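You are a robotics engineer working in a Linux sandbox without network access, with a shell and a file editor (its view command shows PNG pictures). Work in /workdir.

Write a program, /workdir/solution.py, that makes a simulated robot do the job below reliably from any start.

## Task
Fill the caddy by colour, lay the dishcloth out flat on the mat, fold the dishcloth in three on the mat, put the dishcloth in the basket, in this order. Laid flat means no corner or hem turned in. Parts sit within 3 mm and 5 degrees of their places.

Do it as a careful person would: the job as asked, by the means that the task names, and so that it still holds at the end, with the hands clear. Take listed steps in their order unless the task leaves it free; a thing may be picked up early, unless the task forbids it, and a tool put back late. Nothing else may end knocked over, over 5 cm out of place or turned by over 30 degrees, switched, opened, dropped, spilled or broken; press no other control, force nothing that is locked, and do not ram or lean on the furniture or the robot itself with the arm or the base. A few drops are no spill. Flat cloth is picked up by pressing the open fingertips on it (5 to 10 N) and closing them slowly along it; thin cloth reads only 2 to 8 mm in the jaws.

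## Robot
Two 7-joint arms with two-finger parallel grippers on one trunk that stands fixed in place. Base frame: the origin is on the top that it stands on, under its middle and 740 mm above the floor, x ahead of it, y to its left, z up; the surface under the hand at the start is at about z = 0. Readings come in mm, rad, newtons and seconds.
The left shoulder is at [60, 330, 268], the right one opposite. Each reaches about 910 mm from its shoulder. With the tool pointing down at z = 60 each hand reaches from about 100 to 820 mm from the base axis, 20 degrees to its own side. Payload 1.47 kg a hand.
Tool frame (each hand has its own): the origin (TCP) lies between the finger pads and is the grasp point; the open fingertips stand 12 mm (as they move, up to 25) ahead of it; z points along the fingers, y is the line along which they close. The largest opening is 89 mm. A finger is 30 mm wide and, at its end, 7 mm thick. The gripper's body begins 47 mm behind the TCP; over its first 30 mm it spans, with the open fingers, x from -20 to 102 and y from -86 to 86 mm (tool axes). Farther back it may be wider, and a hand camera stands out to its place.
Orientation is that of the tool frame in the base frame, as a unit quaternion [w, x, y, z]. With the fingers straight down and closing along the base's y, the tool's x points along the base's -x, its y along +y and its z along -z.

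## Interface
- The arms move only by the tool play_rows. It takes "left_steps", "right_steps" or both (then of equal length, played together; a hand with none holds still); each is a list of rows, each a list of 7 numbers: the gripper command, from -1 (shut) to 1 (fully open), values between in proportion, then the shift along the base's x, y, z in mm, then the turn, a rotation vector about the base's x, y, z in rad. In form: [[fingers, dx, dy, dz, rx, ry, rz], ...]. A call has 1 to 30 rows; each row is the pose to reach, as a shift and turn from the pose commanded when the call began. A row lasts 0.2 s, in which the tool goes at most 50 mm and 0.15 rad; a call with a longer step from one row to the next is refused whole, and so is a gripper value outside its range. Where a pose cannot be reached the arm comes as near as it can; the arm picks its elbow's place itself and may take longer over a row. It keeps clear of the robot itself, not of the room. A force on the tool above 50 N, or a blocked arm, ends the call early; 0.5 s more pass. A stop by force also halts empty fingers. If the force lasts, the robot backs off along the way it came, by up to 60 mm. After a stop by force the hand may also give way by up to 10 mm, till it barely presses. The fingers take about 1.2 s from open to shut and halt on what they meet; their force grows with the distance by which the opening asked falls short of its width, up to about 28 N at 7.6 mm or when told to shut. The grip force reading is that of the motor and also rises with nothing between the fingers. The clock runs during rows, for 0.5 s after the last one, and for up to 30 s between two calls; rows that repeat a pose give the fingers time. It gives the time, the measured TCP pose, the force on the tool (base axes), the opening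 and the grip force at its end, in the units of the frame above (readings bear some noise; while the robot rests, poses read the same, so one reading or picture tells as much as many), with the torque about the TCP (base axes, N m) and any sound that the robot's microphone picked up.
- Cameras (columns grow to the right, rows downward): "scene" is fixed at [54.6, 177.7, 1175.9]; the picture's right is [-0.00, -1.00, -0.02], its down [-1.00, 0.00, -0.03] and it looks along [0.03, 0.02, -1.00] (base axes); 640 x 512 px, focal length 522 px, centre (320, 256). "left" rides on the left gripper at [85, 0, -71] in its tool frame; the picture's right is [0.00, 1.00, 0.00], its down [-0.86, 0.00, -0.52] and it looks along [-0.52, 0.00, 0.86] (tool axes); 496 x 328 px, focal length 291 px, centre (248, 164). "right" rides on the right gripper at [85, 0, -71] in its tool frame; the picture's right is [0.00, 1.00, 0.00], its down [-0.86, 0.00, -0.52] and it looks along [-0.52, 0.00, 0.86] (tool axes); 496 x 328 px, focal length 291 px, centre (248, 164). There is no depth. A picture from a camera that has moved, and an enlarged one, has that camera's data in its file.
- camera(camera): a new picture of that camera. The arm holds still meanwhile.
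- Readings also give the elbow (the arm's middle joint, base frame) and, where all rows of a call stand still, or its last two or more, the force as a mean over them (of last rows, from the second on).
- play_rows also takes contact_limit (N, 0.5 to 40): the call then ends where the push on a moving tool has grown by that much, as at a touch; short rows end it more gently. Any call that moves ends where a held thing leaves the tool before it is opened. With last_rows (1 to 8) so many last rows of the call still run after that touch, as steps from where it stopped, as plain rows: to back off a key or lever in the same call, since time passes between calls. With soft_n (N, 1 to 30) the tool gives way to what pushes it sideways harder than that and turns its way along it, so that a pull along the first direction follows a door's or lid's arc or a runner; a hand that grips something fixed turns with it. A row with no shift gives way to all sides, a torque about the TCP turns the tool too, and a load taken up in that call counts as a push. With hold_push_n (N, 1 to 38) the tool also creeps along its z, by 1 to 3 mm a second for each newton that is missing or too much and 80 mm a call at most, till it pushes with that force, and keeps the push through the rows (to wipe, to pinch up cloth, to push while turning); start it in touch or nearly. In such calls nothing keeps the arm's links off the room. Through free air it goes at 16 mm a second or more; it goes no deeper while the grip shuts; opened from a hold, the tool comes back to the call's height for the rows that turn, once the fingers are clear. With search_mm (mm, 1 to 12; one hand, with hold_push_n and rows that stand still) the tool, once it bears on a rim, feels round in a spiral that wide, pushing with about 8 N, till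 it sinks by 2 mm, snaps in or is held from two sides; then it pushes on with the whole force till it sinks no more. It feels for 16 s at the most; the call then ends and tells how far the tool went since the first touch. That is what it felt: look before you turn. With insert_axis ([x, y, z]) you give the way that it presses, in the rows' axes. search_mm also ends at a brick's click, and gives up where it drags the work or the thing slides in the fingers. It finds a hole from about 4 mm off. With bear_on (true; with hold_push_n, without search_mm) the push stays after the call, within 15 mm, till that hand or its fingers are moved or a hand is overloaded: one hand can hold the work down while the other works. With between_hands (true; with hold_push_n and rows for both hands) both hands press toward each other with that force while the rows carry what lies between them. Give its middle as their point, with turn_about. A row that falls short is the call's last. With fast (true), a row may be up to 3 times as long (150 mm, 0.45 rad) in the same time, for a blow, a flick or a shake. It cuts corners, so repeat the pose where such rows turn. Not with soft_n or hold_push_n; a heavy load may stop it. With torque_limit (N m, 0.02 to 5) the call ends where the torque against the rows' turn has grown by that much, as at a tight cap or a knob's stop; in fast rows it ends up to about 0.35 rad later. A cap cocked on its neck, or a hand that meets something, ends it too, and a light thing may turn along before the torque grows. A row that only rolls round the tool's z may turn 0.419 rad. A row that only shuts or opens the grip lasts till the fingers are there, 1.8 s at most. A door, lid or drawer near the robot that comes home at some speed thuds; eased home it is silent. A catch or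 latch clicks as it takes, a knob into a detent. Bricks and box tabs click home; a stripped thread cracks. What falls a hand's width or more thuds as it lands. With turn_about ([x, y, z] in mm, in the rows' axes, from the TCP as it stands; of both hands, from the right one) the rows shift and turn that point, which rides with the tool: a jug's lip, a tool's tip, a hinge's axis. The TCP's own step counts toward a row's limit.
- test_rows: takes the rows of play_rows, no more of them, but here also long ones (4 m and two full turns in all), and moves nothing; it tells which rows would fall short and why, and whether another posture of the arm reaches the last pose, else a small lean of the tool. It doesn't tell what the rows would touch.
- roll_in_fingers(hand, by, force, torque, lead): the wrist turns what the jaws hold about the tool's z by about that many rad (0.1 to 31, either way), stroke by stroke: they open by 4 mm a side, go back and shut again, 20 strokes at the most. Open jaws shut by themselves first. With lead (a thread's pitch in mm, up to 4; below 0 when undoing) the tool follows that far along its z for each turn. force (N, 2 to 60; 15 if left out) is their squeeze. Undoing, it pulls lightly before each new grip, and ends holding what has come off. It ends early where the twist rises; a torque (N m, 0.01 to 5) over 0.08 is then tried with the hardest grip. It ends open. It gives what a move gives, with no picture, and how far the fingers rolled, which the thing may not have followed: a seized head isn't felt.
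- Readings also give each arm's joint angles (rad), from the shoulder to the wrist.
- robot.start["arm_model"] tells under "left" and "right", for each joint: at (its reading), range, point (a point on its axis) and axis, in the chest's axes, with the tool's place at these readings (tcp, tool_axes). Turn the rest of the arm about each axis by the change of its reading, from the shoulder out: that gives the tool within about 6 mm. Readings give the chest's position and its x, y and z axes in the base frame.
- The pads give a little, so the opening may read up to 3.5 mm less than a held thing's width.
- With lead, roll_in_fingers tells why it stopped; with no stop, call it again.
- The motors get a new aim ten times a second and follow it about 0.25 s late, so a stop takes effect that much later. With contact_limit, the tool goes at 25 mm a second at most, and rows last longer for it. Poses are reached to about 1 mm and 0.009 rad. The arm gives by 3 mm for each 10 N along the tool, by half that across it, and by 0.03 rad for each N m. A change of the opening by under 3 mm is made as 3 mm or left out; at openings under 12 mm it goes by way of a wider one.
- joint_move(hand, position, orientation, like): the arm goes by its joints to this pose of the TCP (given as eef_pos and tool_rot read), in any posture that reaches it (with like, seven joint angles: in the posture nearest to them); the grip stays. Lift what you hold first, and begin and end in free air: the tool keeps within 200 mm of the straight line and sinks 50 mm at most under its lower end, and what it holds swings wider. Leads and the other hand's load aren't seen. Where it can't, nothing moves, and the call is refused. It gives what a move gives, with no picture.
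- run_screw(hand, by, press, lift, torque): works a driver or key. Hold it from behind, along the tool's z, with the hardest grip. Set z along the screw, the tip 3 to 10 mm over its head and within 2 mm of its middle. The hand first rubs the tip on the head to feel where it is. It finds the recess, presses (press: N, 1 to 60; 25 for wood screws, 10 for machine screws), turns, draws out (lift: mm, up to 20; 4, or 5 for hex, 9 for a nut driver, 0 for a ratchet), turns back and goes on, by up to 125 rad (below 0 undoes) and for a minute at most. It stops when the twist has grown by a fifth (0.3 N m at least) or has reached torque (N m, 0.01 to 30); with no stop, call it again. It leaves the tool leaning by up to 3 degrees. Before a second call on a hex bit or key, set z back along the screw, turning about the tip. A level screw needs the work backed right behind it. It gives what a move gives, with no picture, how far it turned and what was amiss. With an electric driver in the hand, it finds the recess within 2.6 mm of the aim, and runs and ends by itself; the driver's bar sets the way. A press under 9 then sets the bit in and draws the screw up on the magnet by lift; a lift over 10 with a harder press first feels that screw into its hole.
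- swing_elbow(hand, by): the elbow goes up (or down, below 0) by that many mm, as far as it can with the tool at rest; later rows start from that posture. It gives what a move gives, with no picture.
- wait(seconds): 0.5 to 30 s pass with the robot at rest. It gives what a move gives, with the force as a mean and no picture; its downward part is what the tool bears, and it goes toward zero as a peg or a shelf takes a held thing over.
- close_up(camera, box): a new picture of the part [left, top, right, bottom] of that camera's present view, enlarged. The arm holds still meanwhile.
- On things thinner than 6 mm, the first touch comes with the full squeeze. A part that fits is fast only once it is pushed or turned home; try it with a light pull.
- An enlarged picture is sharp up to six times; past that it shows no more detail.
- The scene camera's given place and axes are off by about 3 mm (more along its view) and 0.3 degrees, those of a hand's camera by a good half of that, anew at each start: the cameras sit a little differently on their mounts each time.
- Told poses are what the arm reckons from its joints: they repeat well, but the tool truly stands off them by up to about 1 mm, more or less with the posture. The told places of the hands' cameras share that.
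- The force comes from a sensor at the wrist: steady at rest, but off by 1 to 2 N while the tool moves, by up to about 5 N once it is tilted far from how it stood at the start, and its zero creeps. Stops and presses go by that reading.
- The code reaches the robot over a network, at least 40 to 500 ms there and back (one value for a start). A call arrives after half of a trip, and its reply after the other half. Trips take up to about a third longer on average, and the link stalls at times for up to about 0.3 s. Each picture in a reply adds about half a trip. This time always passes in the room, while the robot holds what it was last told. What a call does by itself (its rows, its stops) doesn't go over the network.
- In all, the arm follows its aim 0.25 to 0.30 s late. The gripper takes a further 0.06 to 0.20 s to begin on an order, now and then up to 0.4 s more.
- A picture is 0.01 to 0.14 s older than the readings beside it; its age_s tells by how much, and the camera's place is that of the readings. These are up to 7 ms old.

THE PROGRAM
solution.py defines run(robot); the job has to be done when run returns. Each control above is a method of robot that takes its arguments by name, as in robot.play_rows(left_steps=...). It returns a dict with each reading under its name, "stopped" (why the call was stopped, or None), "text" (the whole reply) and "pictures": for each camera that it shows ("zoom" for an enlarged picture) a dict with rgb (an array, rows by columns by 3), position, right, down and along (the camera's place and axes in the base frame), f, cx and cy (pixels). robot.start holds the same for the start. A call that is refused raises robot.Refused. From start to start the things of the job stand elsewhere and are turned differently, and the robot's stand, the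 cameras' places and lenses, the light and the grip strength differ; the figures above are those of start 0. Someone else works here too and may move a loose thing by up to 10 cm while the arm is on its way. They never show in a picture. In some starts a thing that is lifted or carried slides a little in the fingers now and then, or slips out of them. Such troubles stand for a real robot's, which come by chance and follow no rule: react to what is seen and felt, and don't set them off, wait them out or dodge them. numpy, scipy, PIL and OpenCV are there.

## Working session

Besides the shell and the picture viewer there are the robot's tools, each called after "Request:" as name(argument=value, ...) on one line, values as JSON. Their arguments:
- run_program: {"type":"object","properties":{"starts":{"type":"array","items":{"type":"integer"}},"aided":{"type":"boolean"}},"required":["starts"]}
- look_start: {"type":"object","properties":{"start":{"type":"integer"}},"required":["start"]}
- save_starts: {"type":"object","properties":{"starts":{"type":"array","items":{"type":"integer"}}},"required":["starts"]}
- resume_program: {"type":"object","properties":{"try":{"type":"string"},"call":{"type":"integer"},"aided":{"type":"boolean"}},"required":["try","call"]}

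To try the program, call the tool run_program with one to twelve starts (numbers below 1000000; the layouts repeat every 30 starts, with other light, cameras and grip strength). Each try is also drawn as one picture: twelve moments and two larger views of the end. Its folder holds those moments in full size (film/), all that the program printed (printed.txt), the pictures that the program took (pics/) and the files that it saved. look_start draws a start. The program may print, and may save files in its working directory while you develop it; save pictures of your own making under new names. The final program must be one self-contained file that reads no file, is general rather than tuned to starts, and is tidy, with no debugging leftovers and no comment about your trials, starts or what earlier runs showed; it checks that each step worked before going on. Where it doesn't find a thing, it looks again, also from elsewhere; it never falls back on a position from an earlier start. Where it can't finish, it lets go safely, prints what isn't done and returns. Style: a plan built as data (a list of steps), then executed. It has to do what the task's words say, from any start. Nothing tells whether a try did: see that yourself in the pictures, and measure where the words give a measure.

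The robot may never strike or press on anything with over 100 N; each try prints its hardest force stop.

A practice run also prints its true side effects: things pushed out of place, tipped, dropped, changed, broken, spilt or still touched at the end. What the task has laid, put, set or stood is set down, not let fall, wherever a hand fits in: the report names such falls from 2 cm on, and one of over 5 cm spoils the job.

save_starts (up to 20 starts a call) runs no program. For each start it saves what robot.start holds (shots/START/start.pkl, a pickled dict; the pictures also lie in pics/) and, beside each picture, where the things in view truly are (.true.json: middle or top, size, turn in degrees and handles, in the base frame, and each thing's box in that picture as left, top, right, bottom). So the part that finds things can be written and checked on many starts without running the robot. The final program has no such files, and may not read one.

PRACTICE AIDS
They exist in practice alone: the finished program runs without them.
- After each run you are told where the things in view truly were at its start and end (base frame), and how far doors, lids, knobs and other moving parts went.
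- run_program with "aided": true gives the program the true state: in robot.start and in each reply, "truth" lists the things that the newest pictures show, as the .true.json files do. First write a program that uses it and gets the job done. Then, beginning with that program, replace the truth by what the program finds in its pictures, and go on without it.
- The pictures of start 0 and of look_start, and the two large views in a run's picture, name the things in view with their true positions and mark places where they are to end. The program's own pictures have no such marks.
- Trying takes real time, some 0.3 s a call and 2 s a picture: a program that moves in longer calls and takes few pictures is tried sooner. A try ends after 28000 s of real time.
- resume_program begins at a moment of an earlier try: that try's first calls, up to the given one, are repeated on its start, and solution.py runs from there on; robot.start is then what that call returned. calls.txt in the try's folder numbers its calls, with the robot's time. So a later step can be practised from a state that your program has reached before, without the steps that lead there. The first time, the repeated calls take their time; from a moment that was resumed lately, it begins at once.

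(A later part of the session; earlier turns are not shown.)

Request:
run_program(starts=[31,32,33,35,38,39,41,42,43,44,46,47], aided=true)

```text
start 31: the program ran to its end; ended at 452 s after 217 calls; force stops 0; side effects: none; picture: runs/052_start31/film.png
truly, at the start (base frame, mm): mint tin middle [225.0, -135.0, 36.0], turned 129.0 degrees; assam tin middle [433.0, -124.0, 36.0], turned 53.0 degrees; rooibos tin middle [91.0, -122.0, 36.0], turned 154.0 degrees; camomile tin middle [355.0, -127.0, 36.0], turned 84.0 degrees; jasmine tin middle [290.0, -114.0, 36.0], turned 96.0 degrees; dishcloth middle [280.0, 585.0, 23.0], its own corners [[148.0, 512.0, 9.0], [396.0, 528.0, 13.0], [411.0, 660.0, 9.0], [159.0, 660.0, 9.0]], 32% lying open; mat top [280.0, 180.0, 3.0], turned 90.0 degrees; cloth basket top [254.0, 589.0, 8.0], turned 87.0 degrees; basket middle [254.0, 589.0, 21.0], turned 87.0 degrees; tea caddy middle [295.0, -225.0, 14.0], turned 90.0 degrees
truly, at the end (base frame, mm): mint tin middle [411.0, -238.0, 42.0], turned 130.0 degrees; assam tin middle [353.0, -237.0, 42.0], turned 54.0 degrees; rooibos tin middle [297.0, -238.0, 42.0], turned 154.0 degrees; camomile tin middle [236.0, -237.0, 42.0], turned 84.0 degrees; jasmine tin middle [179.0, -238.0, 42.0], turned 97.0 degrees; dishcloth middle [254.0, 583.0, 13.0], its own corners [[414.0, 635.0, 27.0], [389.0, 514.0, 9.0], [103.0, 520.0, 12.0], [126.0, 642.0, 27.0]], 36% lying open; mat top [280.0, 180.0, 3.0], turned 90.0 degrees; cloth basket top [254.0, 587.0, 8.0], turned 87.0 degrees; tea caddy middle [295.0, -225.0, 14.0], turned 90.0 degrees; basket middle [254.0, 587.0, 21.0], turned 87.0 degrees
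Done: find the mat
Done: fill the caddy by colour
131 ([130, 206, 247, 159, 405, 409, 896], 0.64) [[193, 346, 5], [191, -57, 4], [392, 29, 4], [258, 406, 4]] [403 219 400  88] open 0.65 top 41.0
163 ([293, 299, 304, 412, 417, 423, 689], 0.99) [[453, 416, 4], [455, -4, 4], [165, -17, 12], [163, 396, 15]] [420 290 413 291] open 1.0 top 17.0
Done: lay the dishcloth out flat
181 ([311, 315, 317, 138, 148, 152, 895], 0.36) [[465, 142, 13], [438, 5, 4], [145, 14, 9], [176, 142, 30]] [140 293 133 289] open 0.38 top 30.0
Done: fold the dishcloth in three
193 ([274, 276, 278, 136, 148, 152, 523], 0.32) [[532, 113, 6], [513, -24, -5], [222, -29, 8], [245, 99, 31]] [139 291 132 288] open 0.38 top 31.0
202 scooped 3.6 [523.2  35.2] 2
217 B ([296, 308, 315, 127, 138, 143, 898], 0.34) [[414, 635, 27], [389, 514, 9], [103, 520, 12], [126, 642, 27]] [125 286 125 288] open 0.36 top 41.0
Done: put the dishcloth in the basket

start 32: the program ran to its end; ended at 495 s after 238 calls; force stops 0; side effects: none; picture: runs/052_start32/film.png
truly, at the start (base frame, mm): mint tin middle [222.0, -125.0, 36.0], turned 125.0 degrees; assam tin middle [437.0, -134.0, 36.0], turned 47.0 degrees; rooibos tin middle [99.0, -135.0, 36.0], turned 158.0 degrees; camomile tin middle [365.0, -145.0, 36.0], turned 90.0 degrees; jasmine tin middle [291.0, -129.0, 36.0], turned 105.0 degrees; dishcloth middle [263.0, 593.0, 23.0], its own corners [[139.0, 510.0, 9.0], [384.0, 547.0, 13.0], [388.0, 680.0, 9.0], [137.0, 658.0, 9.0]], 32% lying open; mat top [280.0, 180.0, 3.0], turned 90.0 degrees; cloth basket top [237.0, 595.0, 8.0], turned 92.0 degrees; tea caddy middle [295.0, -225.0, 14.0], turned 90.0 degrees; basket middle [237.0, 595.0, 21.0], turned 92.0 degrees
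truly, at the end (base frame, mm): mint tin middle [411.0, -238.0, 42.0], turned 125.0 degrees; assam tin middle [353.0, -237.0, 42.0], turned 48.0 degrees; rooibos tin middle [296.0, -237.0, 42.0], turned 158.0 degrees; camomile tin middle [236.0, -237.0, 42.0], turned 91.0 degrees; jasmine tin middle [180.0, -236.0, 42.0], turned 105.0 degrees; dishcloth middle [249.0, 585.0, 15.0], its own corners [[399.0, 667.0, 14.0], [374.0, 566.0, 9.0], [106.0, 495.0, 12.0], [116.0, 647.0, 30.0]], 36% lying open; mat top [280.0, 180.0, 3.0], turned 90.0 degrees; cloth basket top [237.0, 593.0, 8.0], turned 92.0 degrees; tea caddy middle [295.0, -225.0, 14.0], turned 90.0 degrees; basket middle [237.0, 593.0, 21.0], turned 92.0 degrees
Done: find the mat
Done: fill the caddy by colour
140 ([98, 183, 209, 290, 401, 415, 1892], 0.58) [[197, 349, 4], [173, -66, 5], [333, 103, 4], [290, 400, 4]] [416 233 300 106] open 0.59 top 37.0
174 ([291, 296, 299, 406, 411, 417, 668], 0.97) [[448, 416, 4], [451, -4, 4], [164, -16, 14], [160, 396, 17]] [420 287 412 289] open 1.0 top 17.0
Done: lay the dishcloth out flat
192 ([299, 305, 307, 148, 153, 160, 663], 0.37) [[455, 169, 5], [455, 13, 4], [163, -3, 8], [166, 150, 19]] [156 292 153 290] open 0.39 top 23.0
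Done: fold the dishcloth in three
203 ([271, 282, 286, 150, 153, 160, 656], 0.34) [[506, 147, 1], [525, -5, -15], [244, -59, 7], [225, 93, 20]] [154 287 154 287] open 0.39 top 22.0
214 ([256, 268, 273, 148, 154, 160, 694], 0.33) [[518, 142, -4], [520, -9, -38], [260, -68, 8], [237, 84, 20]] [155 271 154 288] open 0.38 top 22.0
223 scooped 4.3 [532.2  50.9] 11
238 B ([248, 297, 302, 118, 144, 153, 646], 0.33) [[399, 667, 14], [374, 566, 9], [106, 495, 12], [116, 647, 30]] [104 277 153 284] open 0.36 top 46.0
Done: put the dishcloth in the basket

start 33: the program ran to its end; ended at 636 s after 318 calls; force stops 1, the hardest at 50 N; side effects: none; picture: runs/052_start33/film.png
truly, at the start (base frame, mm): mint tin middle [222.0, -125.0, 36.0], turned 125.0 degrees; assam tin middle [451.0, -119.0, 36.0], turned 44.0 degrees; rooibos tin middle [102.0, -137.0, 36.0], turned 159.0 degrees; camomile tin middle [365.0, -124.0, 36.0], turned 72.0 degrees; jasmine tin middle [294.0, -116.0, 36.0], turned 90.0 degrees; dishcloth middle [298.0, 605.0, 23.0], its own corners [[174.0, 520.0, 9.0], [419.0, 561.0, 13.0], [421.0, 694.0, 9.0], [170.0, 668.0, 9.0]], 32% lying open; mat top [280.0, 180.0, 3.0], turned 90.0 degrees; cloth basket top [271.0, 607.0, 8.0], turned 93.0 degrees; basket middle [271.0, 607.0, 21.0], turned 93.0 degrees; tea caddy middle [295.0, -225.0, 14.0], turned 90.0 degrees
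truly, at the end (base frame, mm): mint tin middle [414.0, -245.0, 42.0], turned 124.0 degrees; assam tin middle [358.0, -244.0, 42.0], turned 44.0 degrees; rooibos tin middle [297.0, -244.0, 42.0], turned 154.0 degrees; camomile tin middle [241.0, -242.0, 42.0], turned 71.0 degrees; jasmine tin middle [183.0, -242.0, 42.0], turned 84.0 degrees; dishcloth middle [262.0, 607.0, 18.0], its own corners [[107.0, 668.0, 17.0], [158.0, 539.0, 20.0], [397.0, 542.0, 9.0], [392.0, 680.0, 17.0]], 32% lying open; mat top [280.0, 180.0, 3.0], turned 90.0 degrees; cloth basket top [271.0, 607.0, 8.0], turned 93.0 degrees; tea caddy middle [299.0, -231.0, 14.0], turned 89.0 degrees; basket middle [271.0, 607.0, 21.0], turned 93.0 degrees
Done: find the mat
Setback: a tin slid in the fingers
89 searched
91 SHORT left [ 296.3 -243.9  120.  -179.     0.7   -0.2] [ 288.6 -244.8  116.1 -179.4    0.2   -0.1]
Setback: a tin slid in the fingers
Done: fill the caddy by colour
172 ([89, 195, 251, 109, 365, 408, 748], 0.58) [[233, 334, 8], [176, -77, 4], [392, 34, 4], [214, 398, 4]] [415 243 405  67] open 0.59 top 43.0
187 missed left 0.0 [ 357.4  260.5   20.  -240.3    0.4   -0.1]
205 ([159, 201, 259, 107, 406, 423, 645], 0.69) [[317, 466, 1], [431, 71, 4], [189, -35, 17], [306, 357, 5]] [411 265 409 110] open 0.71 top 19.0
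219 missed left 0.0 [ 307.4  445.8   17.1 -250.8    0.1    0.1]
228 missed left 0.0 [ 309.5  445.5   20.1 -247.8    0.2    0. ]
236 STOP stopped in row 7 (left hand): the force on the tool passed its limit at 50 N (the readings are from after the 
254 ([292, 297, 302, 407, 414, 422, 497], 0.98) [[133, 387, 4], [168, -15, 15], [458, -17, 4], [426, 404, 4]] [404 290 422 293] open 1.0 top 18.0
Done: lay the dishcloth out flat
272 ([305, 311, 314, 144, 149, 157, 670], 0.37) [[159, 145, 20], [163, 7, 13], [454, 1, 4], [453, 152, 4]] [138 291 151 295] open 0.38 top 35.0
Done: fold the dishcloth in three
283 ([273, 283, 285, 142, 149, 153, 567], 0.33) [[210, 108, 20], [225, -29, 17], [512, -19, -4], [499, 133, 2]] [138 288 153 291] open 0.37 top 35.0
294 ([267, 278, 280, 141, 149, 152, 497], 0.32) [[215, 105, 20], [232, -33, 17], [515, -19, -12], [504, 132, 1]] [139 285 152 291] open 0.37 top 35.0
303 scooped 3.0 [523.6  38.5] 4
318 B ([299, 304, 306, 121, 133, 136, 824], 0.31) [[107, 668, 17], [158, 539, 20], [397, 542, 9], [392, 680, 17]] [139 239 138 285] open 0.32 top 47.0
Done: put the dishcloth in the basket

start 35: the program ran to its end; ended at 436 s after 220 calls; force stops 0; side effects: none; picture: runs/052_start35/film.png
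truly, at the start (base frame, mm): mint tin middle [222.0, -122.0, 36.0], turned 128.0 degrees; assam tin middle [435.0, -123.0, 36.0], turned 44.0 degrees; rooibos tin middle [113.0, -135.0, 36.0], turned 165.0 degrees; camomile tin middle [361.0, -123.0, 36.0], turned 69.0 degrees; jasmine tin middle [288.0, -120.0, 36.0], turned 89.0 degrees; dishcloth middle [225.0, 587.0, 23.0], its own corners [[100.0, 503.0, 9.0], [345.0, 540.0, 13.0], [349.0, 674.0, 9.0], [98.0, 652.0, 9.0]], 32% lying open; mat top [280.0, 180.0, 3.0], turned 90.0 degrees; cloth basket top [198.0, 589.0, 8.0], turned 92.0 degrees; basket middle [198.0, 589.0, 21.0], turned 92.0 degrees; tea caddy middle [295.0, -225.0, 14.0], turned 90.0 degrees
truly, at the end (base frame, mm): mint tin middle [411.0, -238.0, 42.0], turned 128.0 degrees; assam tin middle [352.0, -238.0, 42.0], turned 45.0 degrees; rooibos tin middle [296.0, -238.0, 42.0], turned 166.0 degrees; camomile tin middle [238.0, -237.0, 42.0], turned 69.0 degrees; jasmine tin middle [180.0, -237.0, 42.0], turned 96.0 degrees; dishcloth middle [196.0, 576.0, 17.0], its own corners [[344.0, 633.0, 9.0], [333.0, 527.0, 9.0], [66.0, 513.0, 11.0], [67.0, 643.0, 12.0]], 34% lying open; mat top [280.0, 180.0, 3.0], turned 90.0 degrees; cloth basket top [198.0, 588.0, 8.0], turned 92.0 degrees; tea caddy middle [295.0, -225.0, 14.0], turned 90.0 degrees; basket middle [198.0, 588.0, 21.0], turned 92.0 degrees
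Done: find the mat
Done: fill the caddy by colour
140 ([138, 200, 220, 352, 414, 424, 1352], 0.65) [[197, 353, 4], [186, -51, 4], [349, 79, 4], [246, 414, 4]] [404 208 350  78] open 0.67 top 36.0
167 ([294, 299, 304, 408, 415, 421, 650], 0.99) [[451, 400, 4], [458, -18, 4], [170, -32, 11], [163, 374, 16]] [418 288 406 289] open 0.99 top 17.0
Done: lay the dishcloth out flat
185 ([303, 310, 321, 133, 140, 151, 851], 0.34) [[461, 125, 4], [444, -10, 4], [151, -7, 4], [176, 123, 30]] [136 293 135 286] open 0.36 top 32.0
Done: fold the dishcloth in three
196 ([277, 280, 281, 130, 144, 150, 777], 0.31) [[514, 111, -5], [510, -36, -5], [219, -42, 4], [239, 88, 31]] [147 291 134 278] open 0.36 top 32.0
205 scooped 6.4 [520.6  19.2] 2
220 B ([272, 294, 306, 118, 143, 153, 1156], 0.32) [[344, 633, 9], [333, 527, 9], [66, 513, 11], [67, 643, 12]] [107 267 130 277] open 0.34 top 48.0
Done: put the dishcloth in the basket

start 38: the program ran to its end; ended at 533 s after 243 calls; force stops 0; side effects: none; picture: runs/052_start38/film.png
truly, at the start (base frame, mm): mint tin middle [222.0, -125.0, 36.0], turned 125.0 degrees; assam tin middle [442.0, -126.0, 36.0], turned 41.0 degrees; rooibos tin middle [86.0, -131.0, 36.0], turned 174.0 degrees; camomile tin middle [372.0, -112.0, 36.0], turned 77.0 degrees; jasmine tin middle [290.0, -141.0, 36.0], turned 104.0 degrees; dishcloth middle [271.0, 586.0, 23.0], its own corners [[133.0, 528.0, 9.0], [380.0, 516.0, 13.0], [410.0, 646.0, 9.0], [160.0, 674.0, 9.0]], 32% lying open; mat top [280.0, 180.0, 3.0], turned 90.0 degrees; cloth basket top [246.0, 593.0, 8.0], turned 81.0 degrees; basket middle [246.0, 593.0, 21.0], turned 81.0 degrees; tea caddy middle [295.0, -225.0, 14.0], turned 90.0 degrees
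truly, at the end (base frame, mm): mint tin middle [419.0, -237.0, 42.0], turned 118.0 degrees; assam tin middle [361.0, -236.0, 42.0], turned 41.0 degrees; rooibos tin middle [304.0, -238.0, 42.0], turned 176.0 degrees; camomile tin middle [244.0, -238.0, 42.0], turned 78.0 degrees; jasmine tin middle [187.0, -238.0, 42.0], turned 105.0 degrees; dishcloth middle [249.0, 592.0, 15.0], its own corners [[414.0, 631.0, 10.0], [369.0, 499.0, 9.0], [120.0, 538.0, 10.0], [131.0, 679.0, 38.0]], 34% lying open; mat top [280.0, 180.0, 3.0], turned 90.0 degrees; cloth basket top [246.0, 593.0, 8.0], turned 80.0 degrees; tea caddy middle [303.0, -225.0, 14.0], turned 90.0 degrees; basket middle [246.0, 593.0, 21.0], turned 80.0 degrees
Done: find the mat
69 searched
Setback: a tin slid in the fingers
Done: fill the caddy by colour
147 ([91, 194, 237, 138, 357, 395, 963], 0.59) [[237, 337, 4], [171, -74, 5], [386, 46, 4], [221, 399, 4]] [416 246 390  64] open 0.62 top 40.0
179 ([288, 294, 298, 401, 409, 415, 670], 0.95) [[451, 405, 4], [448, -16, 4], [164, -17, 17], [163, 387, 15]] [421 284 404 289] open 0.99 top 18.0
Done: lay the dishcloth out flat
197 ([299, 305, 307, 149, 153, 160, 761], 0.37) [[456, 159, 4], [450, 2, 4], [165, -10, 14], [168, 142, 21]] [157 285 152 289] open 0.38 top 26.0
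Done: fold the dishcloth in three
208 ([278, 287, 290, 151, 153, 160, 697], 0.35) [[501, 138, 1], [519, -17, -4], [233, -57, 11], [221, 95, 21]] [156 289 153 284] open 0.39 top 21.0
219 ([262, 273, 278, 148, 153, 161, 720], 0.33) [[513, 134, -2], [523, -20, -25], [249, -67, 11], [233, 85, 21]] [156 280 153 285] open 0.39 top 21.0
228 scooped 4.0 [528.8  41.8] 10
243 B ([291, 305, 308, 129, 135, 139, 874], 0.32) [[414, 631, 10], [369, 499, 9], [120, 538, 10], [131, 679, 38]] [139 252 144 288] open 0.34 top 40.0
Done: put the dishcloth in the basket

start 39: the program ran to its end; ended at 452 s after 233 calls; force stops 0; side effects: none; picture: runs/052_start39/film.png
truly, at the start (base frame, mm): mint tin middle [223.0, -125.0, 36.0], turned 123.0 degrees; assam tin middle [440.0, -116.0, 36.0], turned 53.0 degrees; rooibos tin middle [145.0, -125.0, 36.0], turned 157.0 degrees; camomile tin middle [369.0, -126.0, 36.0], turned 72.0 degrees; jasmine tin middle [296.0, -132.0, 36.0], turned 84.0 degrees; dishcloth middle [241.0, 606.0, 23.0], its own corners [[123.0, 512.0, 9.0], [365.0, 569.0, 13.0], [357.0, 703.0, 9.0], [109.0, 660.0, 9.0]], 32% lying open; mat top [280.0, 180.0, 3.0], turned 90.0 degrees; cloth basket top [214.0, 605.0, 8.0], turned 97.0 degrees; basket middle [214.0, 605.0, 21.0], turned 97.0 degrees; tea caddy middle [295.0, -225.0, 14.0], turned 90.0 degrees
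truly, at the end (base frame, mm): mint tin middle [420.0, -232.0, 42.0], turned 124.0 degrees; assam tin middle [363.0, -232.0, 42.0], turned 52.0 degrees; rooibos tin middle [304.0, -234.0, 42.0], turned 159.0 degrees; camomile tin middle [244.0, -235.0, 42.0], turned 73.0 degrees; jasmine tin middle [187.0, -236.0, 42.0], turned 85.0 degrees; dishcloth middle [220.0, 605.0, 13.0], its own corners [[373.0, 679.0, 9.0], [367.0, 561.0, 9.0], [92.0, 513.0, 12.0], [84.0, 667.0, 11.0]], 36% lying open; mat top [280.0, 180.0, 3.0], turned 90.0 degrees; cloth basket top [214.0, 605.0, 8.0], turned 97.0 degrees; tea caddy middle [303.0, -221.0, 14.0], turned 91.0 degrees; basket middle [214.0, 605.0, 21.0], turned 97.0 degrees
Done: find the mat
Setback: a tin slid in the fingers
104 searched
Done: fill the caddy by colour
147 ([105, 201, 249, 125, 388, 414, 775], 0.62) [[204, 346, 4], [185, -70, 4], [392, 31, 4], [213, 398, 4]] [416 230 408  53] open 0.63 top 43.0
179 ([291, 297, 302, 411, 415, 421, 656], 0.98) [[452, 413, 4], [455, -9, 5], [168, -20, 17], [164, 393, 16]] [422 287 413 289] open 1.0 top 17.0
Done: lay the dishcloth out flat
197 ([300, 311, 314, 147, 153, 161, 899], 0.37) [[461, 162, 4], [448, 8, 5], [155, 6, 10], [183, 159, 24]] [155 293 156 279] open 0.39 top 37.0
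Done: fold the dishcloth in three
209 ([265, 272, 273, 146, 152, 161, 791], 0.33) [[521, 132, -16], [521, -21, -15], [235, -40, 10], [251, 114, 23]] [153 288 155 273] open 0.38 top 36.0
218 scooped 3.6 [529.1  32.1] 2
233 B ([283, 300, 307, 125, 143, 150, 803], 0.33) [[373, 679, 9], [367, 561, 9], [92, 513, 12], [84, 667, 11]] [118 279 154 289] open 0.36 top 42.0
Done: put the dishcloth in the basket

start 41: the program ran to its end; ended at 480 s after 228 calls; force stops 0; side effects: none; picture: runs/052_start41/film.png
truly, at the start (base frame, mm): mint tin middle [222.0, -125.0, 36.0], turned 125.0 degrees; assam tin middle [443.0, -120.0, 36.0], turned 47.0 degrees; rooibos tin middle [112.0, -132.0, 36.0], turned -177.0 degrees; camomile tin middle [362.0, -128.0, 36.0], turned 67.0 degrees; jasmine tin middle [295.0, -118.0, 36.0], turned 85.0 degrees; dishcloth middle [277.0, 584.0, 23.0], its own corners [[153.0, 500.0, 9.0], [398.0, 539.0, 13.0], [401.0, 672.0, 9.0], [150.0, 648.0, 9.0]], 32% lying open; mat top [280.0, 180.0, 3.0], turned 90.0 degrees; cloth basket top [250.0, 586.0, 8.0], turned 92.0 degrees; basket middle [250.0, 586.0, 21.0], turned 92.0 degrees; tea caddy middle [295.0, -225.0, 14.0], turned 90.0 degrees
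truly, at the end (base frame, mm): mint tin middle [419.0, -230.0, 42.0], turned 124.0 degrees; assam tin middle [363.0, -230.0, 42.0], turned 45.0 degrees; rooibos tin middle [304.0, -232.0, 42.0], turned -175.0 degrees; camomile tin middle [245.0, -234.0, 42.0], turned 68.0 degrees; jasmine tin middle [187.0, -236.0, 42.0], turned 86.0 degrees; dishcloth middle [264.0, 579.0, 14.0], its own corners [[414.0, 648.0, 10.0], [404.0, 546.0, 9.0], [130.0, 497.0, 15.0], [130.0, 636.0, 37.0]], 35% lying open; mat top [280.0, 180.0, 3.0], turned 90.0 degrees; cloth basket top [250.0, 585.0, 8.0], turned 92.0 degrees; tea caddy middle [303.0, -220.0, 14.0], turned 91.0 degrees; basket middle [250.0, 585.0, 21.0], turned 92.0 degrees
Done: find the mat
88 searched
Done: fill the caddy by colour
131 ([87, 199, 246, 134, 372, 405, 915], 0.58) [[228, 344, 4], [182, -68, 4], [391, 35, 4], [218, 400, 4]] [415 233 404  57] open 0.6 top 47.0
163 ([291, 294, 300, 406, 409, 417, 638], 0.96) [[447, 415, 4], [448, -6, 4], [158, -15, 11], [160, 396, 17]] [421 290 411 288] open 1.0 top 17.0
Done: lay the dishcloth out flat
181 ([300, 306, 308, 146, 152, 158, 729], 0.37) [[451, 170, 4], [451, 16, 4], [160, 0, 9], [164, 154, 22]] [154 291 155 288] open 0.39 top 27.0
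Done: fold the dishcloth in three
193 ([275, 283, 284, 148, 154, 160, 702], 0.34) [[512, 144, 0], [523, -10, -11], [236, -42, 10], [229, 111, 24]] [155 290 154 286] open 0.39 top 24.0
204 ([257, 267, 268, 148, 154, 158, 682], 0.32) [[522, 139, -12], [518, -14, -36], [255, -52, 10], [244, 101, 25]] [155 270 154 283] open 0.38 top 25.0
213 scooped 3.6 [533.4  45.4] 6
228 B ([292, 305, 309, 123, 138, 144, 785], 0.33) [[414, 648, 10], [404, 546, 9], [130, 497, 15], [130, 636, 37]] [102 278 141 286] open 0.35 top 44.0
Done: put the dishcloth in the basket

start 42: the program ran to its end; ended at 551 s after 293 calls; force stops 0; side effects: none; picture: runs/052_start42/film.png
truly, at the start (base frame, mm): mint tin middle [222.0, -116.0, 36.0], turned 128.0 degrees; assam tin middle [433.0, -128.0, 36.0], turned 52.0 degrees; rooibos tin middle [121.0, -127.0, 36.0], turned 158.0 degrees; camomile tin middle [363.0, -128.0, 36.0], turned 76.0 degrees; jasmine tin middle [288.0, -135.0, 36.0], turned 96.0 degrees; dishcloth middle [200.0, 603.0, 23.0], its own corners [[88.0, 502.0, 9.0], [326.0, 573.0, 13.0], [311.0, 706.0, 9.0], [65.0, 649.0, 9.0]], 32% lying open; mat top [280.0, 180.0, 3.0], turned 90.0 degrees; cloth basket top [173.0, 601.0, 8.0], turned 100.0 degrees; basket middle [173.0, 601.0, 21.0], turned 100.0 degrees; tea caddy middle [295.0, -225.0, 14.0], turned 90.0 degrees
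truly, at the end (base frame, mm): mint tin middle [411.0, -237.0, 42.0], turned 128.0 degrees; assam tin middle [352.0, -237.0, 42.0], turned 55.0 degrees; rooibos tin middle [296.0, -237.0, 42.0], turned 158.0 degrees; camomile tin middle [235.0, -236.0, 42.0], turned 76.0 degrees; jasmine tin middle [178.0, -237.0, 42.0], turned 96.0 degrees; dishcloth middle [174.0, 598.0, 13.0], its own corners [[12.0, 631.0, 19.0], [43.0, 510.0, 19.0], [327.0, 563.0, 9.0], [292.0, 691.0, 25.0]], 36% lying open; mat top [280.0, 180.0, 3.0], turned 90.0 degrees; cloth basket top [173.0, 600.0, 8.0], turned 100.0 degrees; tea caddy middle [295.0, -225.0, 14.0], turned 90.0 degrees; basket middle [173.0, 600.0, 21.0], turned 100.0 degrees
Done: find the mat
Done: fill the caddy by colour
135 ([81, 202, 252, 131, 374, 409, 1288], 0.6) [[179, 338, 4], [188, -71, 4], [381, 39, 4], [175, 388, 4]] [409 222 405  50] open 0.62 top 49.0
150 missed left 0.0 [ 337.7  256.6   20.4 -233.3    0.1    0.1]
168 ([161, 195, 260, 122, 405, 423, 735], 0.69) [[322, 464, 1], [428, 72, 5], [192, -32, 12], [291, 368, 6]] [406 258 412 101] open 0.71 top 25.0
182 missed left 0.0 [ 308.   446.8   18.4 -253.4    0.3   -0.4]
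191 missed left 0.0 [ 308.2  447.    19.8 -253.4    0.1    0.1]
217 ([289, 297, 304, 408, 414, 421, 623], 0.98) [[131, 383, 9], [158, -21, 17], [445, -26, 4], [422, 396, 4]] [405 287 423 291] open 1.0 top 17.0
Done: lay the dishcloth out flat
235 ([308, 312, 317, 139, 150, 154, 644], 0.36) [[146, 130, 22], [156, -3, 17], [444, -10, 4], [437, 144, 13]] [133 288 154 291] open 0.38 top 23.0
Done: fold the dishcloth in three
247 ([291, 298, 304, 134, 144, 152, 662], 0.34) [[193, 89, 22], [216, -42, 19], [500, -29, 1], [480, 123, 11]] [133 285 154 289] open 0.37 top 23.0
258 ([279, 288, 294, 134, 144, 152, 554], 0.33) [[203, 82, 22], [228, -48, 19], [510, -32, -5], [489, 119, 11]] [132 283 153 289] open 0.37 top 23.0
269 ([266, 276, 281, 132, 144, 151, 579], 0.31) [[215, 76, 22], [241, -55, 19], [513, -37, -19], [503, 114, 9]] [134 275 154 291] open 0.37 top 23.0
278 scooped 3.2 [524.8  21.1] 6
293 B ([295, 303, 306, 130, 134, 145, 693], 0.33) [[12, 631, 19], [43, 510, 19], [327, 563, 9], [292, 691, 25]] [125 289 134 286] open 0.36 top 32.0
Done: put the dishcloth in the basket

start 43: the program ran to its end; ended at 472 s after 220 calls; force stops 0; side effects: none; picture: runs/052_start43/film.png
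truly, at the start (base frame, mm): mint tin middle [225.0, -127.0, 36.0], turned 132.0 degrees; assam tin middle [434.0, -132.0, 36.0], turned 54.0 degrees; rooibos tin middle [117.0, -133.0, 36.0], turned 137.0 degrees; camomile tin middle [364.0, -119.0, 36.0], turned 71.0 degrees; jasmine tin middle [293.0, -125.0, 36.0], turned 100.0 degrees; dishcloth middle [293.0, 566.0, 23.0], its own corners [[159.0, 499.0, 9.0], [407.0, 504.0, 13.0], [428.0, 636.0, 9.0], [176.0, 646.0, 9.0]], 31% lying open; mat top [280.0, 180.0, 3.0], turned 90.0 degrees; basket middle [267.0, 571.0, 21.0], turned 84.0 degrees; tea caddy middle [295.0, -225.0, 14.0], turned 90.0 degrees
truly, at the end (base frame, mm): mint tin middle [420.0, -231.0, 42.0], turned 132.0 degrees; assam tin middle [364.0, -231.0, 42.0], turned 53.0 degrees; rooibos tin middle [305.0, -233.0, 42.0], turned 138.0 degrees; camomile tin middle [247.0, -235.0, 42.0], turned 72.0 degrees; jasmine tin middle [187.0, -236.0, 42.0], turned 102.0 degrees; dishcloth middle [263.0, 569.0, 14.0], its own corners [[430.0, 605.0, 17.0], [394.0, 488.0, 9.0], [118.0, 505.0, 12.0], [153.0, 650.0, 43.0]], 35% lying open; mat top [280.0, 180.0, 3.0], turned 90.0 degrees; cloth basket top [267.0, 569.0, 8.0], turned 85.0 degrees; tea caddy middle [304.0, -220.0, 14.0], turned 91.0 degrees; basket middle [267.0, 569.0, 21.0], turned 85.0 degrees
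Done: find the mat
88 searched
Done: fill the caddy by colour
134 ([92, 168, 204, 284, 407, 417, 1990], 0.56) [[232, 341, 4], [171, -70, 6], [349, 90, 4], [301, 392, 4]] [416 239 306  86] open 0.56 top 39.0
166 ([279, 293, 304, 410, 415, 420, 617], 0.96) [[431, 428, 4], [452, 9, 4], [163, -3, 16], [168, 409, 18]] [420 289 412 264] open 0.98 top 23.0
Done: lay the dishcloth out flat
184 ([300, 310, 317, 143, 149, 156, 715], 0.36) [[460, 151, 12], [441, 17, 4], [148, 20, 12], [178, 160, 39]] [136 293 146 283] open 0.37 top 39.0
Done: fold the dishcloth in three
196 ([276, 282, 285, 140, 148, 151, 639], 0.33) [[524, 126, 8], [513, -10, -2], [222, -22, 12], [243, 120, 39]] [137 292 146 283] open 0.37 top 39.0
205 scooped 3.7 [521.7  50.8] 3
220 B ([287, 309, 324, 127, 140, 149, 881], 0.34) [[430, 605, 17], [394, 488, 9], [118, 505, 12], [153, 650, 43]] [123 277 152 282] open 0.35 top 43.0
Done: put the dishcloth in the basket

start 44: the program ran to its end; ended at 478 s after 244 calls; force stops 0; side effects: none; picture: runs/052_start44/film.png
truly, at the start (base frame, mm): mint tin middle [222.0, -125.0, 36.0], turned 125.0 degrees; assam tin middle [446.0, -120.0, 36.0], turned 46.0 degrees; rooibos tin middle [125.0, -138.0, 36.0], turned 153.0 degrees; camomile tin middle [359.0, -140.0, 36.0], turned 70.0 degrees; jasmine tin middle [295.0, -125.0, 36.0], turned 101.0 degrees; dishcloth middle [201.0, 572.0, 23.0], its own corners [[64.0, 510.0, 9.0], [312.0, 506.0, 13.0], [338.0, 637.0, 9.0], [87.0, 657.0, 9.0]], 32% lying open; mat top [280.0, 180.0, 3.0], turned 90.0 degrees; cloth basket top [175.0, 578.0, 8.0], turned 82.0 degrees; basket middle [175.0, 578.0, 21.0], turned 82.0 degrees; tea caddy middle [295.0, -225.0, 14.0], turned 90.0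 degrees
truly, at the end (base frame, mm): mint tin middle [412.0, -237.0, 42.0], turned 125.0 degrees; assam tin middle [353.0, -236.0, 42.0], turned 46.0 degrees; rooibos tin middle [296.0, -237.0, 42.0], turned 154.0 degrees; camomile tin middle [236.0, -237.0, 42.0], turned 70.0 degrees; jasmine tin middle [179.0, -237.0, 42.0], turned 101.0 degrees; dishcloth middle [178.0, 578.0, 14.0], its own corners [[34.0, 661.0, 29.0], [32.0, 535.0, 12.0], [310.0, 497.0, 16.0], [318.0, 637.0, 9.0]], 35% lying open; mat top [280.0, 180.0, 3.0], turned 90.0 degrees; cloth basket top [175.0, 578.0, 8.0], turned 82.0 degrees; tea caddy middle [295.0, -225.0, 14.0], turned 90.0 degrees; basket middle [175.0, 578.0, 21.0], turned 82.0 degrees
Done: find the mat
Done: fill the caddy by colour
128 ([91, 202, 238, 165, 377, 402, 1139], 0.62) [[190, 338, 4], [176, -79, 5], [374, 56, 4], [193, 404, 4]] [417 240 392  66] open 0.64 top 36.0
160 ([260, 266, 272, 404, 411, 416, 621], 0.87) [[434, 418, 4], [444, -3, 4], [190, -19, 18], [186, 390, 8]] [421 255 409 250] open 0.9 top 18.0
191 ([288, 296, 303, 407, 413, 418, 600], 0.97) [[166, 393, 17], [169, -21, 17], [454, -33, 8], [453, 386, 4]] [414 285 419 287] open 1.0 top 17.0
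Done: lay the dishcloth out flat
209 ([301, 309, 311, 149, 151, 156, 774], 0.37) [[170, 151, 19], [167, -3, 13], [457, -15, 10], [457, 136, 4]] [154 290 151 288] open 0.39 top 23.0
Done: fold the dishcloth in three
220 ([273, 279, 282, 148, 150, 156, 656], 0.34) [[219, 111, 19], [230, -43, 11], [517, -35, -11], [504, 115, 0]] [155 288 151 286] open 0.39 top 21.0
229 scooped 3.1 [520.   20.3] 0
244 B ([289, 298, 300, 133, 137, 145, 833], 0.33) [[34, 661, 29], [32, 535, 12], [310, 497, 16], [318, 637, 9]] [127 281 140 286] open 0.35 top 30.0
Done: put the dishcloth in the basket

start 46: the program ran to its end; ended at 956 s after 424 calls; force stops 0; side effects: none; picture: runs/052_start46/film.png
truly, at the start (base frame, mm): mint tin middle [222.0, -125.0, 36.0], turned 125.0 degrees; assam tin middle [446.0, -128.0, 36.0], turned 49.0 degrees; rooibos tin middle [132.0, -139.0, 36.0], turned 163.0 degrees; camomile tin middle [369.0, -137.0, 36.0], turned 77.0 degrees; jasmine tin middle [294.0, -133.0, 36.0], turned 73.0 degrees; dishcloth middle [242.0, 603.0, 23.0], its own corners [[132.0, 500.0, 9.0], [368.0, 575.0, 13.0], [351.0, 707.0, 9.0], [106.0, 647.0, 9.0]], 32% lying open; mat top [280.0, 180.0, 3.0], turned 90.0 degrees; cloth basket top [215.0, 600.0, 8.0], turned 101.0 degrees; basket middle [215.0, 600.0, 21.0], turned 101.0 degrees; tea caddy middle [295.0, -225.0, 14.0], turned 90.0 degrees
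truly, at the end (base frame, mm): mint tin middle [410.0, -237.0, 42.0], turned 124.0 degrees; assam tin middle [352.0, -237.0, 42.0], turned 49.0 degrees; rooibos tin middle [295.0, -237.0, 42.0], turned 168.0 degrees; camomile tin middle [236.0, -238.0, 42.0], turned 79.0 degrees; jasmine tin middle [178.0, -237.0, 42.0], turned 73.0 degrees; dishcloth middle [224.0, 599.0, 14.0], its own corners [[377.0, 542.0, 9.0], [355.0, 686.0, 20.0], [73.0, 648.0, 21.0], [106.0, 515.0, 9.0]], 35% lying open; mat top [280.0, 180.0, 3.0], turned 90.0 degrees; cloth basket top [216.0, 595.0, 8.0], turned 100.0 degrees; tea caddy middle [295.0, -225.0, 14.0], turned 90.0 degrees; basket middle [216.0, 595.0, 21.0], turned 100.0 degrees
Done: find the mat
Setback: a tin is no longer where it was
Setback: a tin is no longer where it was
Done: fill the caddy by colour
144 ([32, 124, 184, 158, 360, 428, 1087], 0.43) [[230, 338, 5], [191, -65, 15], [305, 165, 4], [202, 419, 4]] [405 257 274  86] open 0.44 top 43.0
168 ([46, 174, 240, 82, 266, 367, 2627], 0.45) [[186, 371, 14], [429, 85, 6], [302, 91, 5], [360, 196, 4]] [375 127 120 247] open 0.47 top 36.0
200 ([277, 289, 304, 392, 405, 416, 597], 0.93) [[175, 384, 14], [165, -21, 16], [451, -48, 4], [456, 372, 4]] [405 288 420 281] open 0.96 top 22.0
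231 ([291, 297, 304, 412, 415, 420, 650], 0.98) [[452, 416, 6], [453, -6, 4], [166, -17, 16], [164, 397, 16]] [422 287 414 289] open 1.0 top 16.0
Done: lay the dishcloth out flat
249 ([300, 309, 311, 148, 156, 161, 851], 0.38) [[463, 167, 7], [452, 13, 4], [159, 8, 8], [173, 164, 7]] [154 293 157 290] open 0.39 top 21.0
Done: fold the dishcloth in three
260 ([267, 275, 277, 150, 157, 162, 772], 0.34) [[523, 142, -2], [513, -11, -16], [234, -35, 9], [237, 122, 7]] [154 281 157 287] open 0.38 top 20.0
269 scooped 3.4 [526.5  44.2] 3
Setback: it found no way there; nothing moved
282 ([144, 149, 154, 308, 310, 312, 836], 0.36) [[438, -93, 4], [279, -79, 2], [278, 211, 8], [421, 194, 20]] [160 290 145 288] open 0.38 top 26.0
308 ([33, 139, 233, 85, 311, 475, 2473], 0.53) [[176, -62, 4], [400, 285, 12], [161, 442, 1], [357, 155, 12]] [413 286 348 283] open 0.56 top 29.0
339 ([280, 288, 300, 395, 405, 418, 646], 0.93) [[144, -3, 13], [178, 399, 4], [469, 397, 10], [429, -19, 9]] [404 291 418 285] open 0.96 top 20.0
370 ([288, 295, 300, 404, 412, 421, 697], 0.97) [[458, -33, 4], [456, 387, 4], [167, 395, 10], [165, -15, 4]] [420 289 410 294] open 0.99 top 16.0
Done: lay the dishcloth out flat
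388 ([298, 306, 309, 147, 153, 157, 633], 0.37) [[460, -18, 4], [465, 132, 9], [173, 153, 18], [167, 0, 4]] [150 293 154 294] open 0.38 top 21.0
Done: fold the dishcloth in three
399 ([259, 267, 268, 148, 153, 156, 632], 0.32) [[520, -54, -20], [525, 99, -12], [238, 111, 18], [242, -42, 4]] [153 289 154 279] open 0.37 top 21.0
408 scooped 3.4 [532.   15.8] -1
423 B ([291, 300, 304, 134, 139, 143, 672], 0.33) [[377, 542, 9], [355, 686, 20], [73, 648, 21], [106, 515, 9]] [146 285 138 272] open 0.35 top 32.0
Done: put the dishcloth in the basket

start 47: the program ran to its end; ended at 475 s after 235 calls; force stops 0; side effects: none; picture: runs/052_start47/film.png
truly, at the start (base frame, mm): mint tin middle [223.0, -127.0, 36.0], turned 136.0 degrees; assam tin middle [439.0, -125.0, 36.0], turned 48.0 degrees; rooibos tin middle [127.0, -134.0, 36.0], turned 152.0 degrees; camomile tin middle [363.0, -122.0, 36.0], turned 68.0 degrees; jasmine tin middle [296.0, -131.0, 36.0], turned 100.0 degrees; dishcloth middle [311.0, 601.0, 23.0], its own corners [[181.0, 525.0, 9.0], [428.0, 546.0, 13.0], [441.0, 679.0, 9.0], [188.0, 673.0, 9.0]], 32% lying open; cloth basket top [284.0, 604.0, 8.0], turned 88.0 degrees; basket middle [284.0, 604.0, 21.0], turned 88.0 degrees; tea caddy middle [295.0, -225.0, 14.0], turned 90.0 degrees
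truly, at the end (base frame, mm): mint tin middle [423.0, -230.0, 42.0], turned 136.0 degrees; assam tin middle [365.0, -232.0, 42.0], turned 48.0 degrees; rooibos tin middle [306.0, -234.0, 42.0], turned 154.0 degrees; camomile tin middle [248.0, -234.0, 42.0], turned 70.0 degrees; jasmine tin middle [190.0, -237.0, 42.0], turned 102.0 degrees; dishcloth middle [285.0, 600.0, 15.0], its own corners [[440.0, 656.0, 10.0], [417.0, 587.0, 9.0], [150.0, 531.0, 10.0], [158.0, 657.0, 37.0]], 32% lying open; mat top [280.0, 180.0, 3.0], turned 90.0 degrees; cloth basket top [284.0, 602.0, 8.0], turned 88.0 degrees; tea caddy middle [305.0, -222.0, 14.0], turned 91.0 degrees; basket middle [284.0, 602.0, 21.0], turned 88.0 degrees
Done: find the mat
86 searched
Done: fill the caddy by colour
138 ([86, 197, 234, 155, 372, 404, 901], 0.58) [[235, 335, 7], [170, -63, 6], [393, 29, 4], [231, 399, 5]] [403 241 404  64] open 0.59 top 47.0
170 ([292, 296, 301, 409, 412, 420, 672], 0.98) [[450, 412, 4], [450, -7, 4], [163, -19, 12], [163, 394, 16]] [419 287 413 288] open 1.0 top 16.0
Done: lay the dishcloth out flat
188 ([295, 303, 306, 141, 147, 151, 655], 0.35) [[449, 161, 18], [448, 13, 5], [159, 0, 10], [168, 132, 30]] [149 289 134 283] open 0.37 top 30.0
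Done: fold the dishcloth in three
200 ([274, 283, 285, 139, 146, 151, 562], 0.33) [[506, 137, 1], [513, -13, -9], [228, -40, 9], [228, 93, 31]] [150 287 135 283] open 0.37 top 31.0
211 ([265, 276, 278, 140, 146, 150, 564], 0.32) [[512, 136, 0], [519, -14, -14], [237, -45, 9], [236, 87, 31]] [151 285 134 282] open 0.36 top 31.0
220 scooped 4.5 [524.5  44. ] 6
235 B ([296, 307, 312, 119, 126, 132, 717], 0.31) [[440, 656, 10], [417, 587, 9], [150, 531, 10], [158, 657, 37]] [ 73 273 129 283] open 0.32 top 43.0
Done: put the dishcloth in the basket
```

```bash
cd /workdir; python3 - <<'E'
import pickle,glob,numpy as np
for s in (41,43,47,38,39,33):
    last=None
    for f in sorted(glob.glob('runs/052_start%d/*.pkl'%s)):
        p,t=pickle.load(open(f,'rb'))
        c=[x['centre'][:2] for x in t if isinstance(x,dict) and x['name']=='tea caddy']
        if c and c!=last: print(s,f.split('/')[-1],c); last=c
E
awk '$1>=72 && $1<=92' runs/052_start41/log.txt | cut -c1-130 | sed -e 's/ q .*//' | grep -v "pic "
```

```text
41 006_survey_caddy_l.pkl [[295.0, -225.0]]
41 092_put_tin_home_l.pkl [[303.0, -220.0]]
43 006_survey_caddy_l.pkl [[295.0, -225.0]]
43 092_put_tin_home_l.pkl [[304.0, -220.0]]
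47 006_survey_caddy_l.pkl [[295.0, -225.0]]
47 090_put_tin_home_l.pkl [[305.0, -222.0]]
38 006_survey_caddy_l.pkl [[295.0, -225.0]]
38 073_put_tin_home_l.pkl [[303.0, -225.0]]
39 006_survey_caddy_l.pkl [[295.0, -225.0]]
39 108_put_tin_home_l.pkl [[303.0, -221.0]]
33 006_survey_caddy_l.pkl [[295.0, -225.0]]
33 093_put_tin_home_l.pkl [[299.0, -231.0]]
 72 118.5 move left [ 352.5 -240.2  138.9 -180.8   -0.1    0. ] F [ 0.1 -0.2  0.1] gap 61.9
 74 120.4 move left [ 444.  -121.6  161.5 -180.1    0.2   -0.2] F [ 0.  -0.4  0.5] gap 61.9
 76 122.0 move left [ 441.  -120.7   92.8 -180.1    0.2    0.3] F [-0.4  0.2  0.8] gap 61.9
 78 125.8 move left [ 439.7 -121.    26.7 -180.    -0.3    0.1] F [-0.1 -0.4  0.3] gap 61.9
 79 127.9 jaws left [ 439.9 -120.7   26.5 -180.    -0.3    0. ] F [ 0.1 -0.2  0.4] gap 38.9 
 81 130.4 move left [ 439.3 -120.5   63.4 -180.    -0.3    0. ] F [-0.3 -0.2 -0.5] gap 38.9
 83 134.4 move left [ 397.1 -179.5   62.  -180.     0.5   -0.2] F [ 0.2 -0.2 -0.6] gap 38.9
 85 138.4 move left [ 352.6 -236.5   61.4 -180.5    0.1    0.3] F [-0.1 -0.3 -0.3] gap 38.9
 86 140.0 STOP stopped in row 1 (left hand): the force on the tool changed by as much as was asked; the commanded pose now li
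 86 140.0 move left [ 351.9 -236.8   53.  -180.5    0.1    0.3] F [-0.6 -0.2  0.2] gap 38.9
 88 157.7 jaws left [ 360.  -230.    32.3 -180.7   -0.3   -0.1] F [-7.9  2.4  8.4] gap 38.9 {'hold_push_n': 8, 'search_mm': 5}
 88 157.7 searched
 89 160.3 jaws left [ 360.2 -229.8   32.2 -180.6   -0.3   -0.1] F [-0.3 -0.2 -0.1] gap 56.0 
 90 161.4 move left [ 364.3 -227.4  114.4 -180.5   -0.2   -0.1] F [-0.1  0.1 -0.8] gap 56.0
 91 162.6 move left [ 410.4 -241.3  138.4 -180.6    0.2    0.2] F [-0.3 -0.2 -0.3] gap 61.9
```

```bash
cd /workdir; awk '$1>=205 && $1<=240' runs/052_start33/log.txt | cut -c1-150 | sed -e 's/ q .*//' ; echo; awk '$1>=268 && $1<=275' runs/052_start46/log.txt | cut -c1-170
```

```text
205 383.4 pic 205_survey_mat_r [[317, 466, 1], [431, 71, 4], [189, -35, 17], [306, 357, 5]] [411 265 409 110] open 0.71 top 19.0
205 383.4 ([159, 201, 259, 107, 406, 423, 645], 0.69) [[317, 466, 1], [431, 71, 4], [189, -35, 17], [306, 357, 5]] [411 265 409 110] open 0.71 top 19.
205 383.4 pairs [(12, array([426.,  64.]), array([320., 459.])), (12, array([432.,  76.]), array([320., 459.])), (65, array([176., -30.]), array([426.
206 386.4 move right [406.5  80.  150.4 -85.2  -0.    0.2] F [-0.3  0.2 -0.1] gap 46.0
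207 386.4 pic 207_pinch_corner_r [[317, 466, 1], [431, 71, 4], [189, -35, 17], [306, 357, 5]] [411 265 409 110] open 0.71 top 19.0
207 386.4 corner [426.  64.] [432.  69.]
208 388.1 move right [414.7  77.8  61.  -74.5  -0.3   0. ] F [ 0.  -0.1 -0.3] gap 46.0
209 390.7 move right [415.5  77.6  14.1 -74.6   0.3   0. ] F [ 0.1  0.2 -0.4] gap 46.0
210 392.2 jaws right [415.3  78.    3.5 -74.5   0.3  -0. ] F [-0.6 -0.7  3.2] gap 46.0 {'hold_push_n': 7}
211 396.1 jaws right [413.2  78.9   4.7 -74.6  -0.3  -0. ] F [-4.8 -2.3  7.3] gap 2.3 {'hold_push_n': 7}
212 397.6 move right [414.8  78.1  19.1 -74.7   0.    0. ] F [-0.1 -0.3 -0.3] gap 2.3
213 401.6 move left [ 309.7  436.1  149.5 -249.3   -9.8   -4.4] F [ 0.   0.2 -0.2] gap 45.6
214 401.6 pic 214_pinch_corner_l [[317, 466, 1], [418, 67, 18], [199, -34, 17], [306, 357, 5]] [412 241 406 110] open 0.71 top 31.0
214 401.6 corner [320. 459.] [318. 463.]
215 403.2 move left [ 308.7  445.9   61.3 -251.    -0.5   -0.1] F [0.7 0.  0.5] gap 45.6
216 405.9 move left [ 307.1  445.8   13.7 -251.     0.    -0.2] F [0.2 0.3 0.4] gap 45.6
217 407.4 jaws left [ 308.   445.7    3.1 -251.     0.    -0.2] F [0.2 0.5 1.1] gap 45.6 {'hold_push_n': 7}
218 415.7 jaws left [ 308.   446.5    1.7 -250.9    0.1    0.1] F [-2.3  2.4  6.4] gap 0.0 {'hold_push_n': 7}
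219 416.8 STOP stopped in row 3 (left hand): the held thing left the tool; the commanded pose is now the measured one
219 416.8 move left [ 307.4  445.8   17.1 -250.8    0.1    0.1] F [ 0.2  0.1 -0.1] gap 0.0
219 416.8 missed left 0.0 [ 307.4  445.8   17.1 -250.8    0.1    0.1]
220 418.5 jaws left [ 307.4  445.7   17.  -250.8    0.1    0.1] F [ 0.2 -0.1  0. ] gap 30.0 
221 419.6 move left [ 307.4  445.3   96.6 -250.8   -4.7   -1.9] F [0.  0.2 0.1] gap 30.0
222 420.8 move left [ 307.2  440.9  150.2 -249.3   -9.6   -4.6] F [-0.1  0.4  0. ] gap 48.6
223 420.8 pic 223_pinch_corner_l [[326, 470, 1], [418, 67, 18], [198, -27, 18], [317, 362, 5]] [414 239 407 108] open 0.7 top 31.0
223 420.8 corner [318. 463.] [327. 467.]
224 422.4 move left [ 311.1  446.1   61.6 -248.    -0.1   -0.1] F [0.4 0.2 0.3] gap 48.6
225 425.1 move left [ 309.6  445.6   12.9 -247.8   -0.1   -0.2] F [0.2 0.  0.1] gap 48.6
226 426.6 jaws left [ 309.8  446.1    2.6 -247.8   -0.1   -0.1] F [0.5 0.3 0.5] gap 48.6 {'hold_push_n': 7}
227 430.3 jaws left [ 309.6  446.2    3.5 -247.8    0.1   -0.1] F [-0.2  0.3  3.9] gap 0.0 {'hold_push_n': 7}
228 431.8 move left [ 309.5  445.5   20.1 -247.8    0.2    0. ] F [0.1 0.  0. ] gap 0.0
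228 431.8 missed left 0.0 [ 309.5  445.5   20.1 -247.8    0.2    0. ]
229 433.8 jaws left [ 309.5  445.5   20.  -247.8    0.2    0. ] F [0.1 0.1 0.1] gap 30.0 
230 434.9 move left [ 309.8  445.7   99.9 -248.    -4.8   -2. ] F [0.1 0.4 0.1] gap 30.0
231 436.0 move left [ 316.7  444.2  150.6 -249.    -8.2   -3.4] F [0.1 0.3 0.2] gap 52.1
232 436.0 pic 232_pinch_corner_l [[333, 470, 1], [418, 67, 18], [199, -27, 17], [318, 362, 5]] [412 238 407 109] open 0.7 top 31.0
232 436.0 corner [327. 467.] [333. 467.]
233 437.7 move left [ 309.4  446.2   61.4 -251.8   -0.6   -0.6] F [0.2 0.3 0.1] gap 52.1
234 440.3 move left [ 308.8  444.8   13.3 -251.8   -0.1   -0.1] F [0.1 0.2 0. ] gap 52.1
235 441.8 jaws left [ 309.5  444.9    2.3 -251.8    0.    -0.2] F [0.3 0.3 0.3] gap 52.1 {'hold_push_n': 7}
236 446.7 STOP stopped in row 7 (left hand): the force on the tool passed its limit at 50 N (the readings are from after the 
236 446.7 jaws left [ 309.9  445.     2.7 -251.9    0.2   -0.1] F [-0.3 -0.5  4.9] gap 2.3 {'hold_push_n': 7}
237 448.2 move left [ 309.7  444.9   21.1 -251.9    0.2   -0.1] F [ 0.1  0.1 -0.2] gap 2.3
238 449.6 move left [ 310.3  445.3   80.8 -251.9   -2.5   -1.3] F [ 0.2  0.1 -0.2] gap 2.3
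238 449.6 move right [414.5  78.2  78.9 -74.8  -0.    0.2] F [-0.6  0.  -0.4] gap 2.3
239 452.5 move left [ 450.8  371.7  329.5 -270.1   -0.2   -0.2] F [ 0.   0.2 -0.3] gap 2.3
239 452.5 move right [451.2   0.7 330.5 -89.7   0.   -0.3] F [-0.4  0.5 -0.5] gap 2.3
240 454.9 STOP stopped in row 8 (right hand): the force on the tool changed by as much as was asked; the commanded pose now l
240 454.9 move right [450.6 -23.6 330.1 -90.2   0.1  -0.2] F [-0.1  2.  -0.6] gap 2.3
240 454.9 span 386.2001497960672

268 566.2 move left [494.3  42.1  11.1 -87.6 -38.   -1.3] F [ 0.7 -0.7  0.8] gap 3.4 q 0.15 1.03 0.48 1.18 -0.07 1.58 2.17
269 566.2 pic 269_scoop_l [[530, 139, 10], [519, -7, 21], [235, -35, 9], [240, 122, 7]] [147 286 157 291] open 0.37 top 39.0
269 566.2 scooped 3.4 [526.5  44.2] 3
270 569.2 move left [416.1  39.6  89.8 -87.5   0.    0. ] F [-0.2 -0.1 -0.1] gap 3.0 q 0.13 0.15 0.57 2.24 -0.12 0.78 2.38
271 569.2 pic 271_scoop_r [[416, 141, 117], [432, -10, 112], [234, -35, 9], [241, 122, 7]] [152 225 157 208] open 0.27 top 122.0
271 569.2 lifted [[416, 141, 117], [432, -10, 112], [234, -35, 9], [241, 122, 7]] [152 225 157 208] open 0.27 top 122.0
272 572.7 move left [330.6  35.6 349.5 -87.4   0.    0. ] F [-0.2  0.  -0.7] gap 3.0 q 0.16 -0.30 0.55 1.88 0.16 1.52 2.30
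274 580.6 move right [ 400.1 -480.6  350.5  -60.2   -0.1    0.1] F [-0.3  0.6  0.1] gap 88.9 q 0.87 -0.67 -0.86 1.93 -0.49 1.68 -2.02
```

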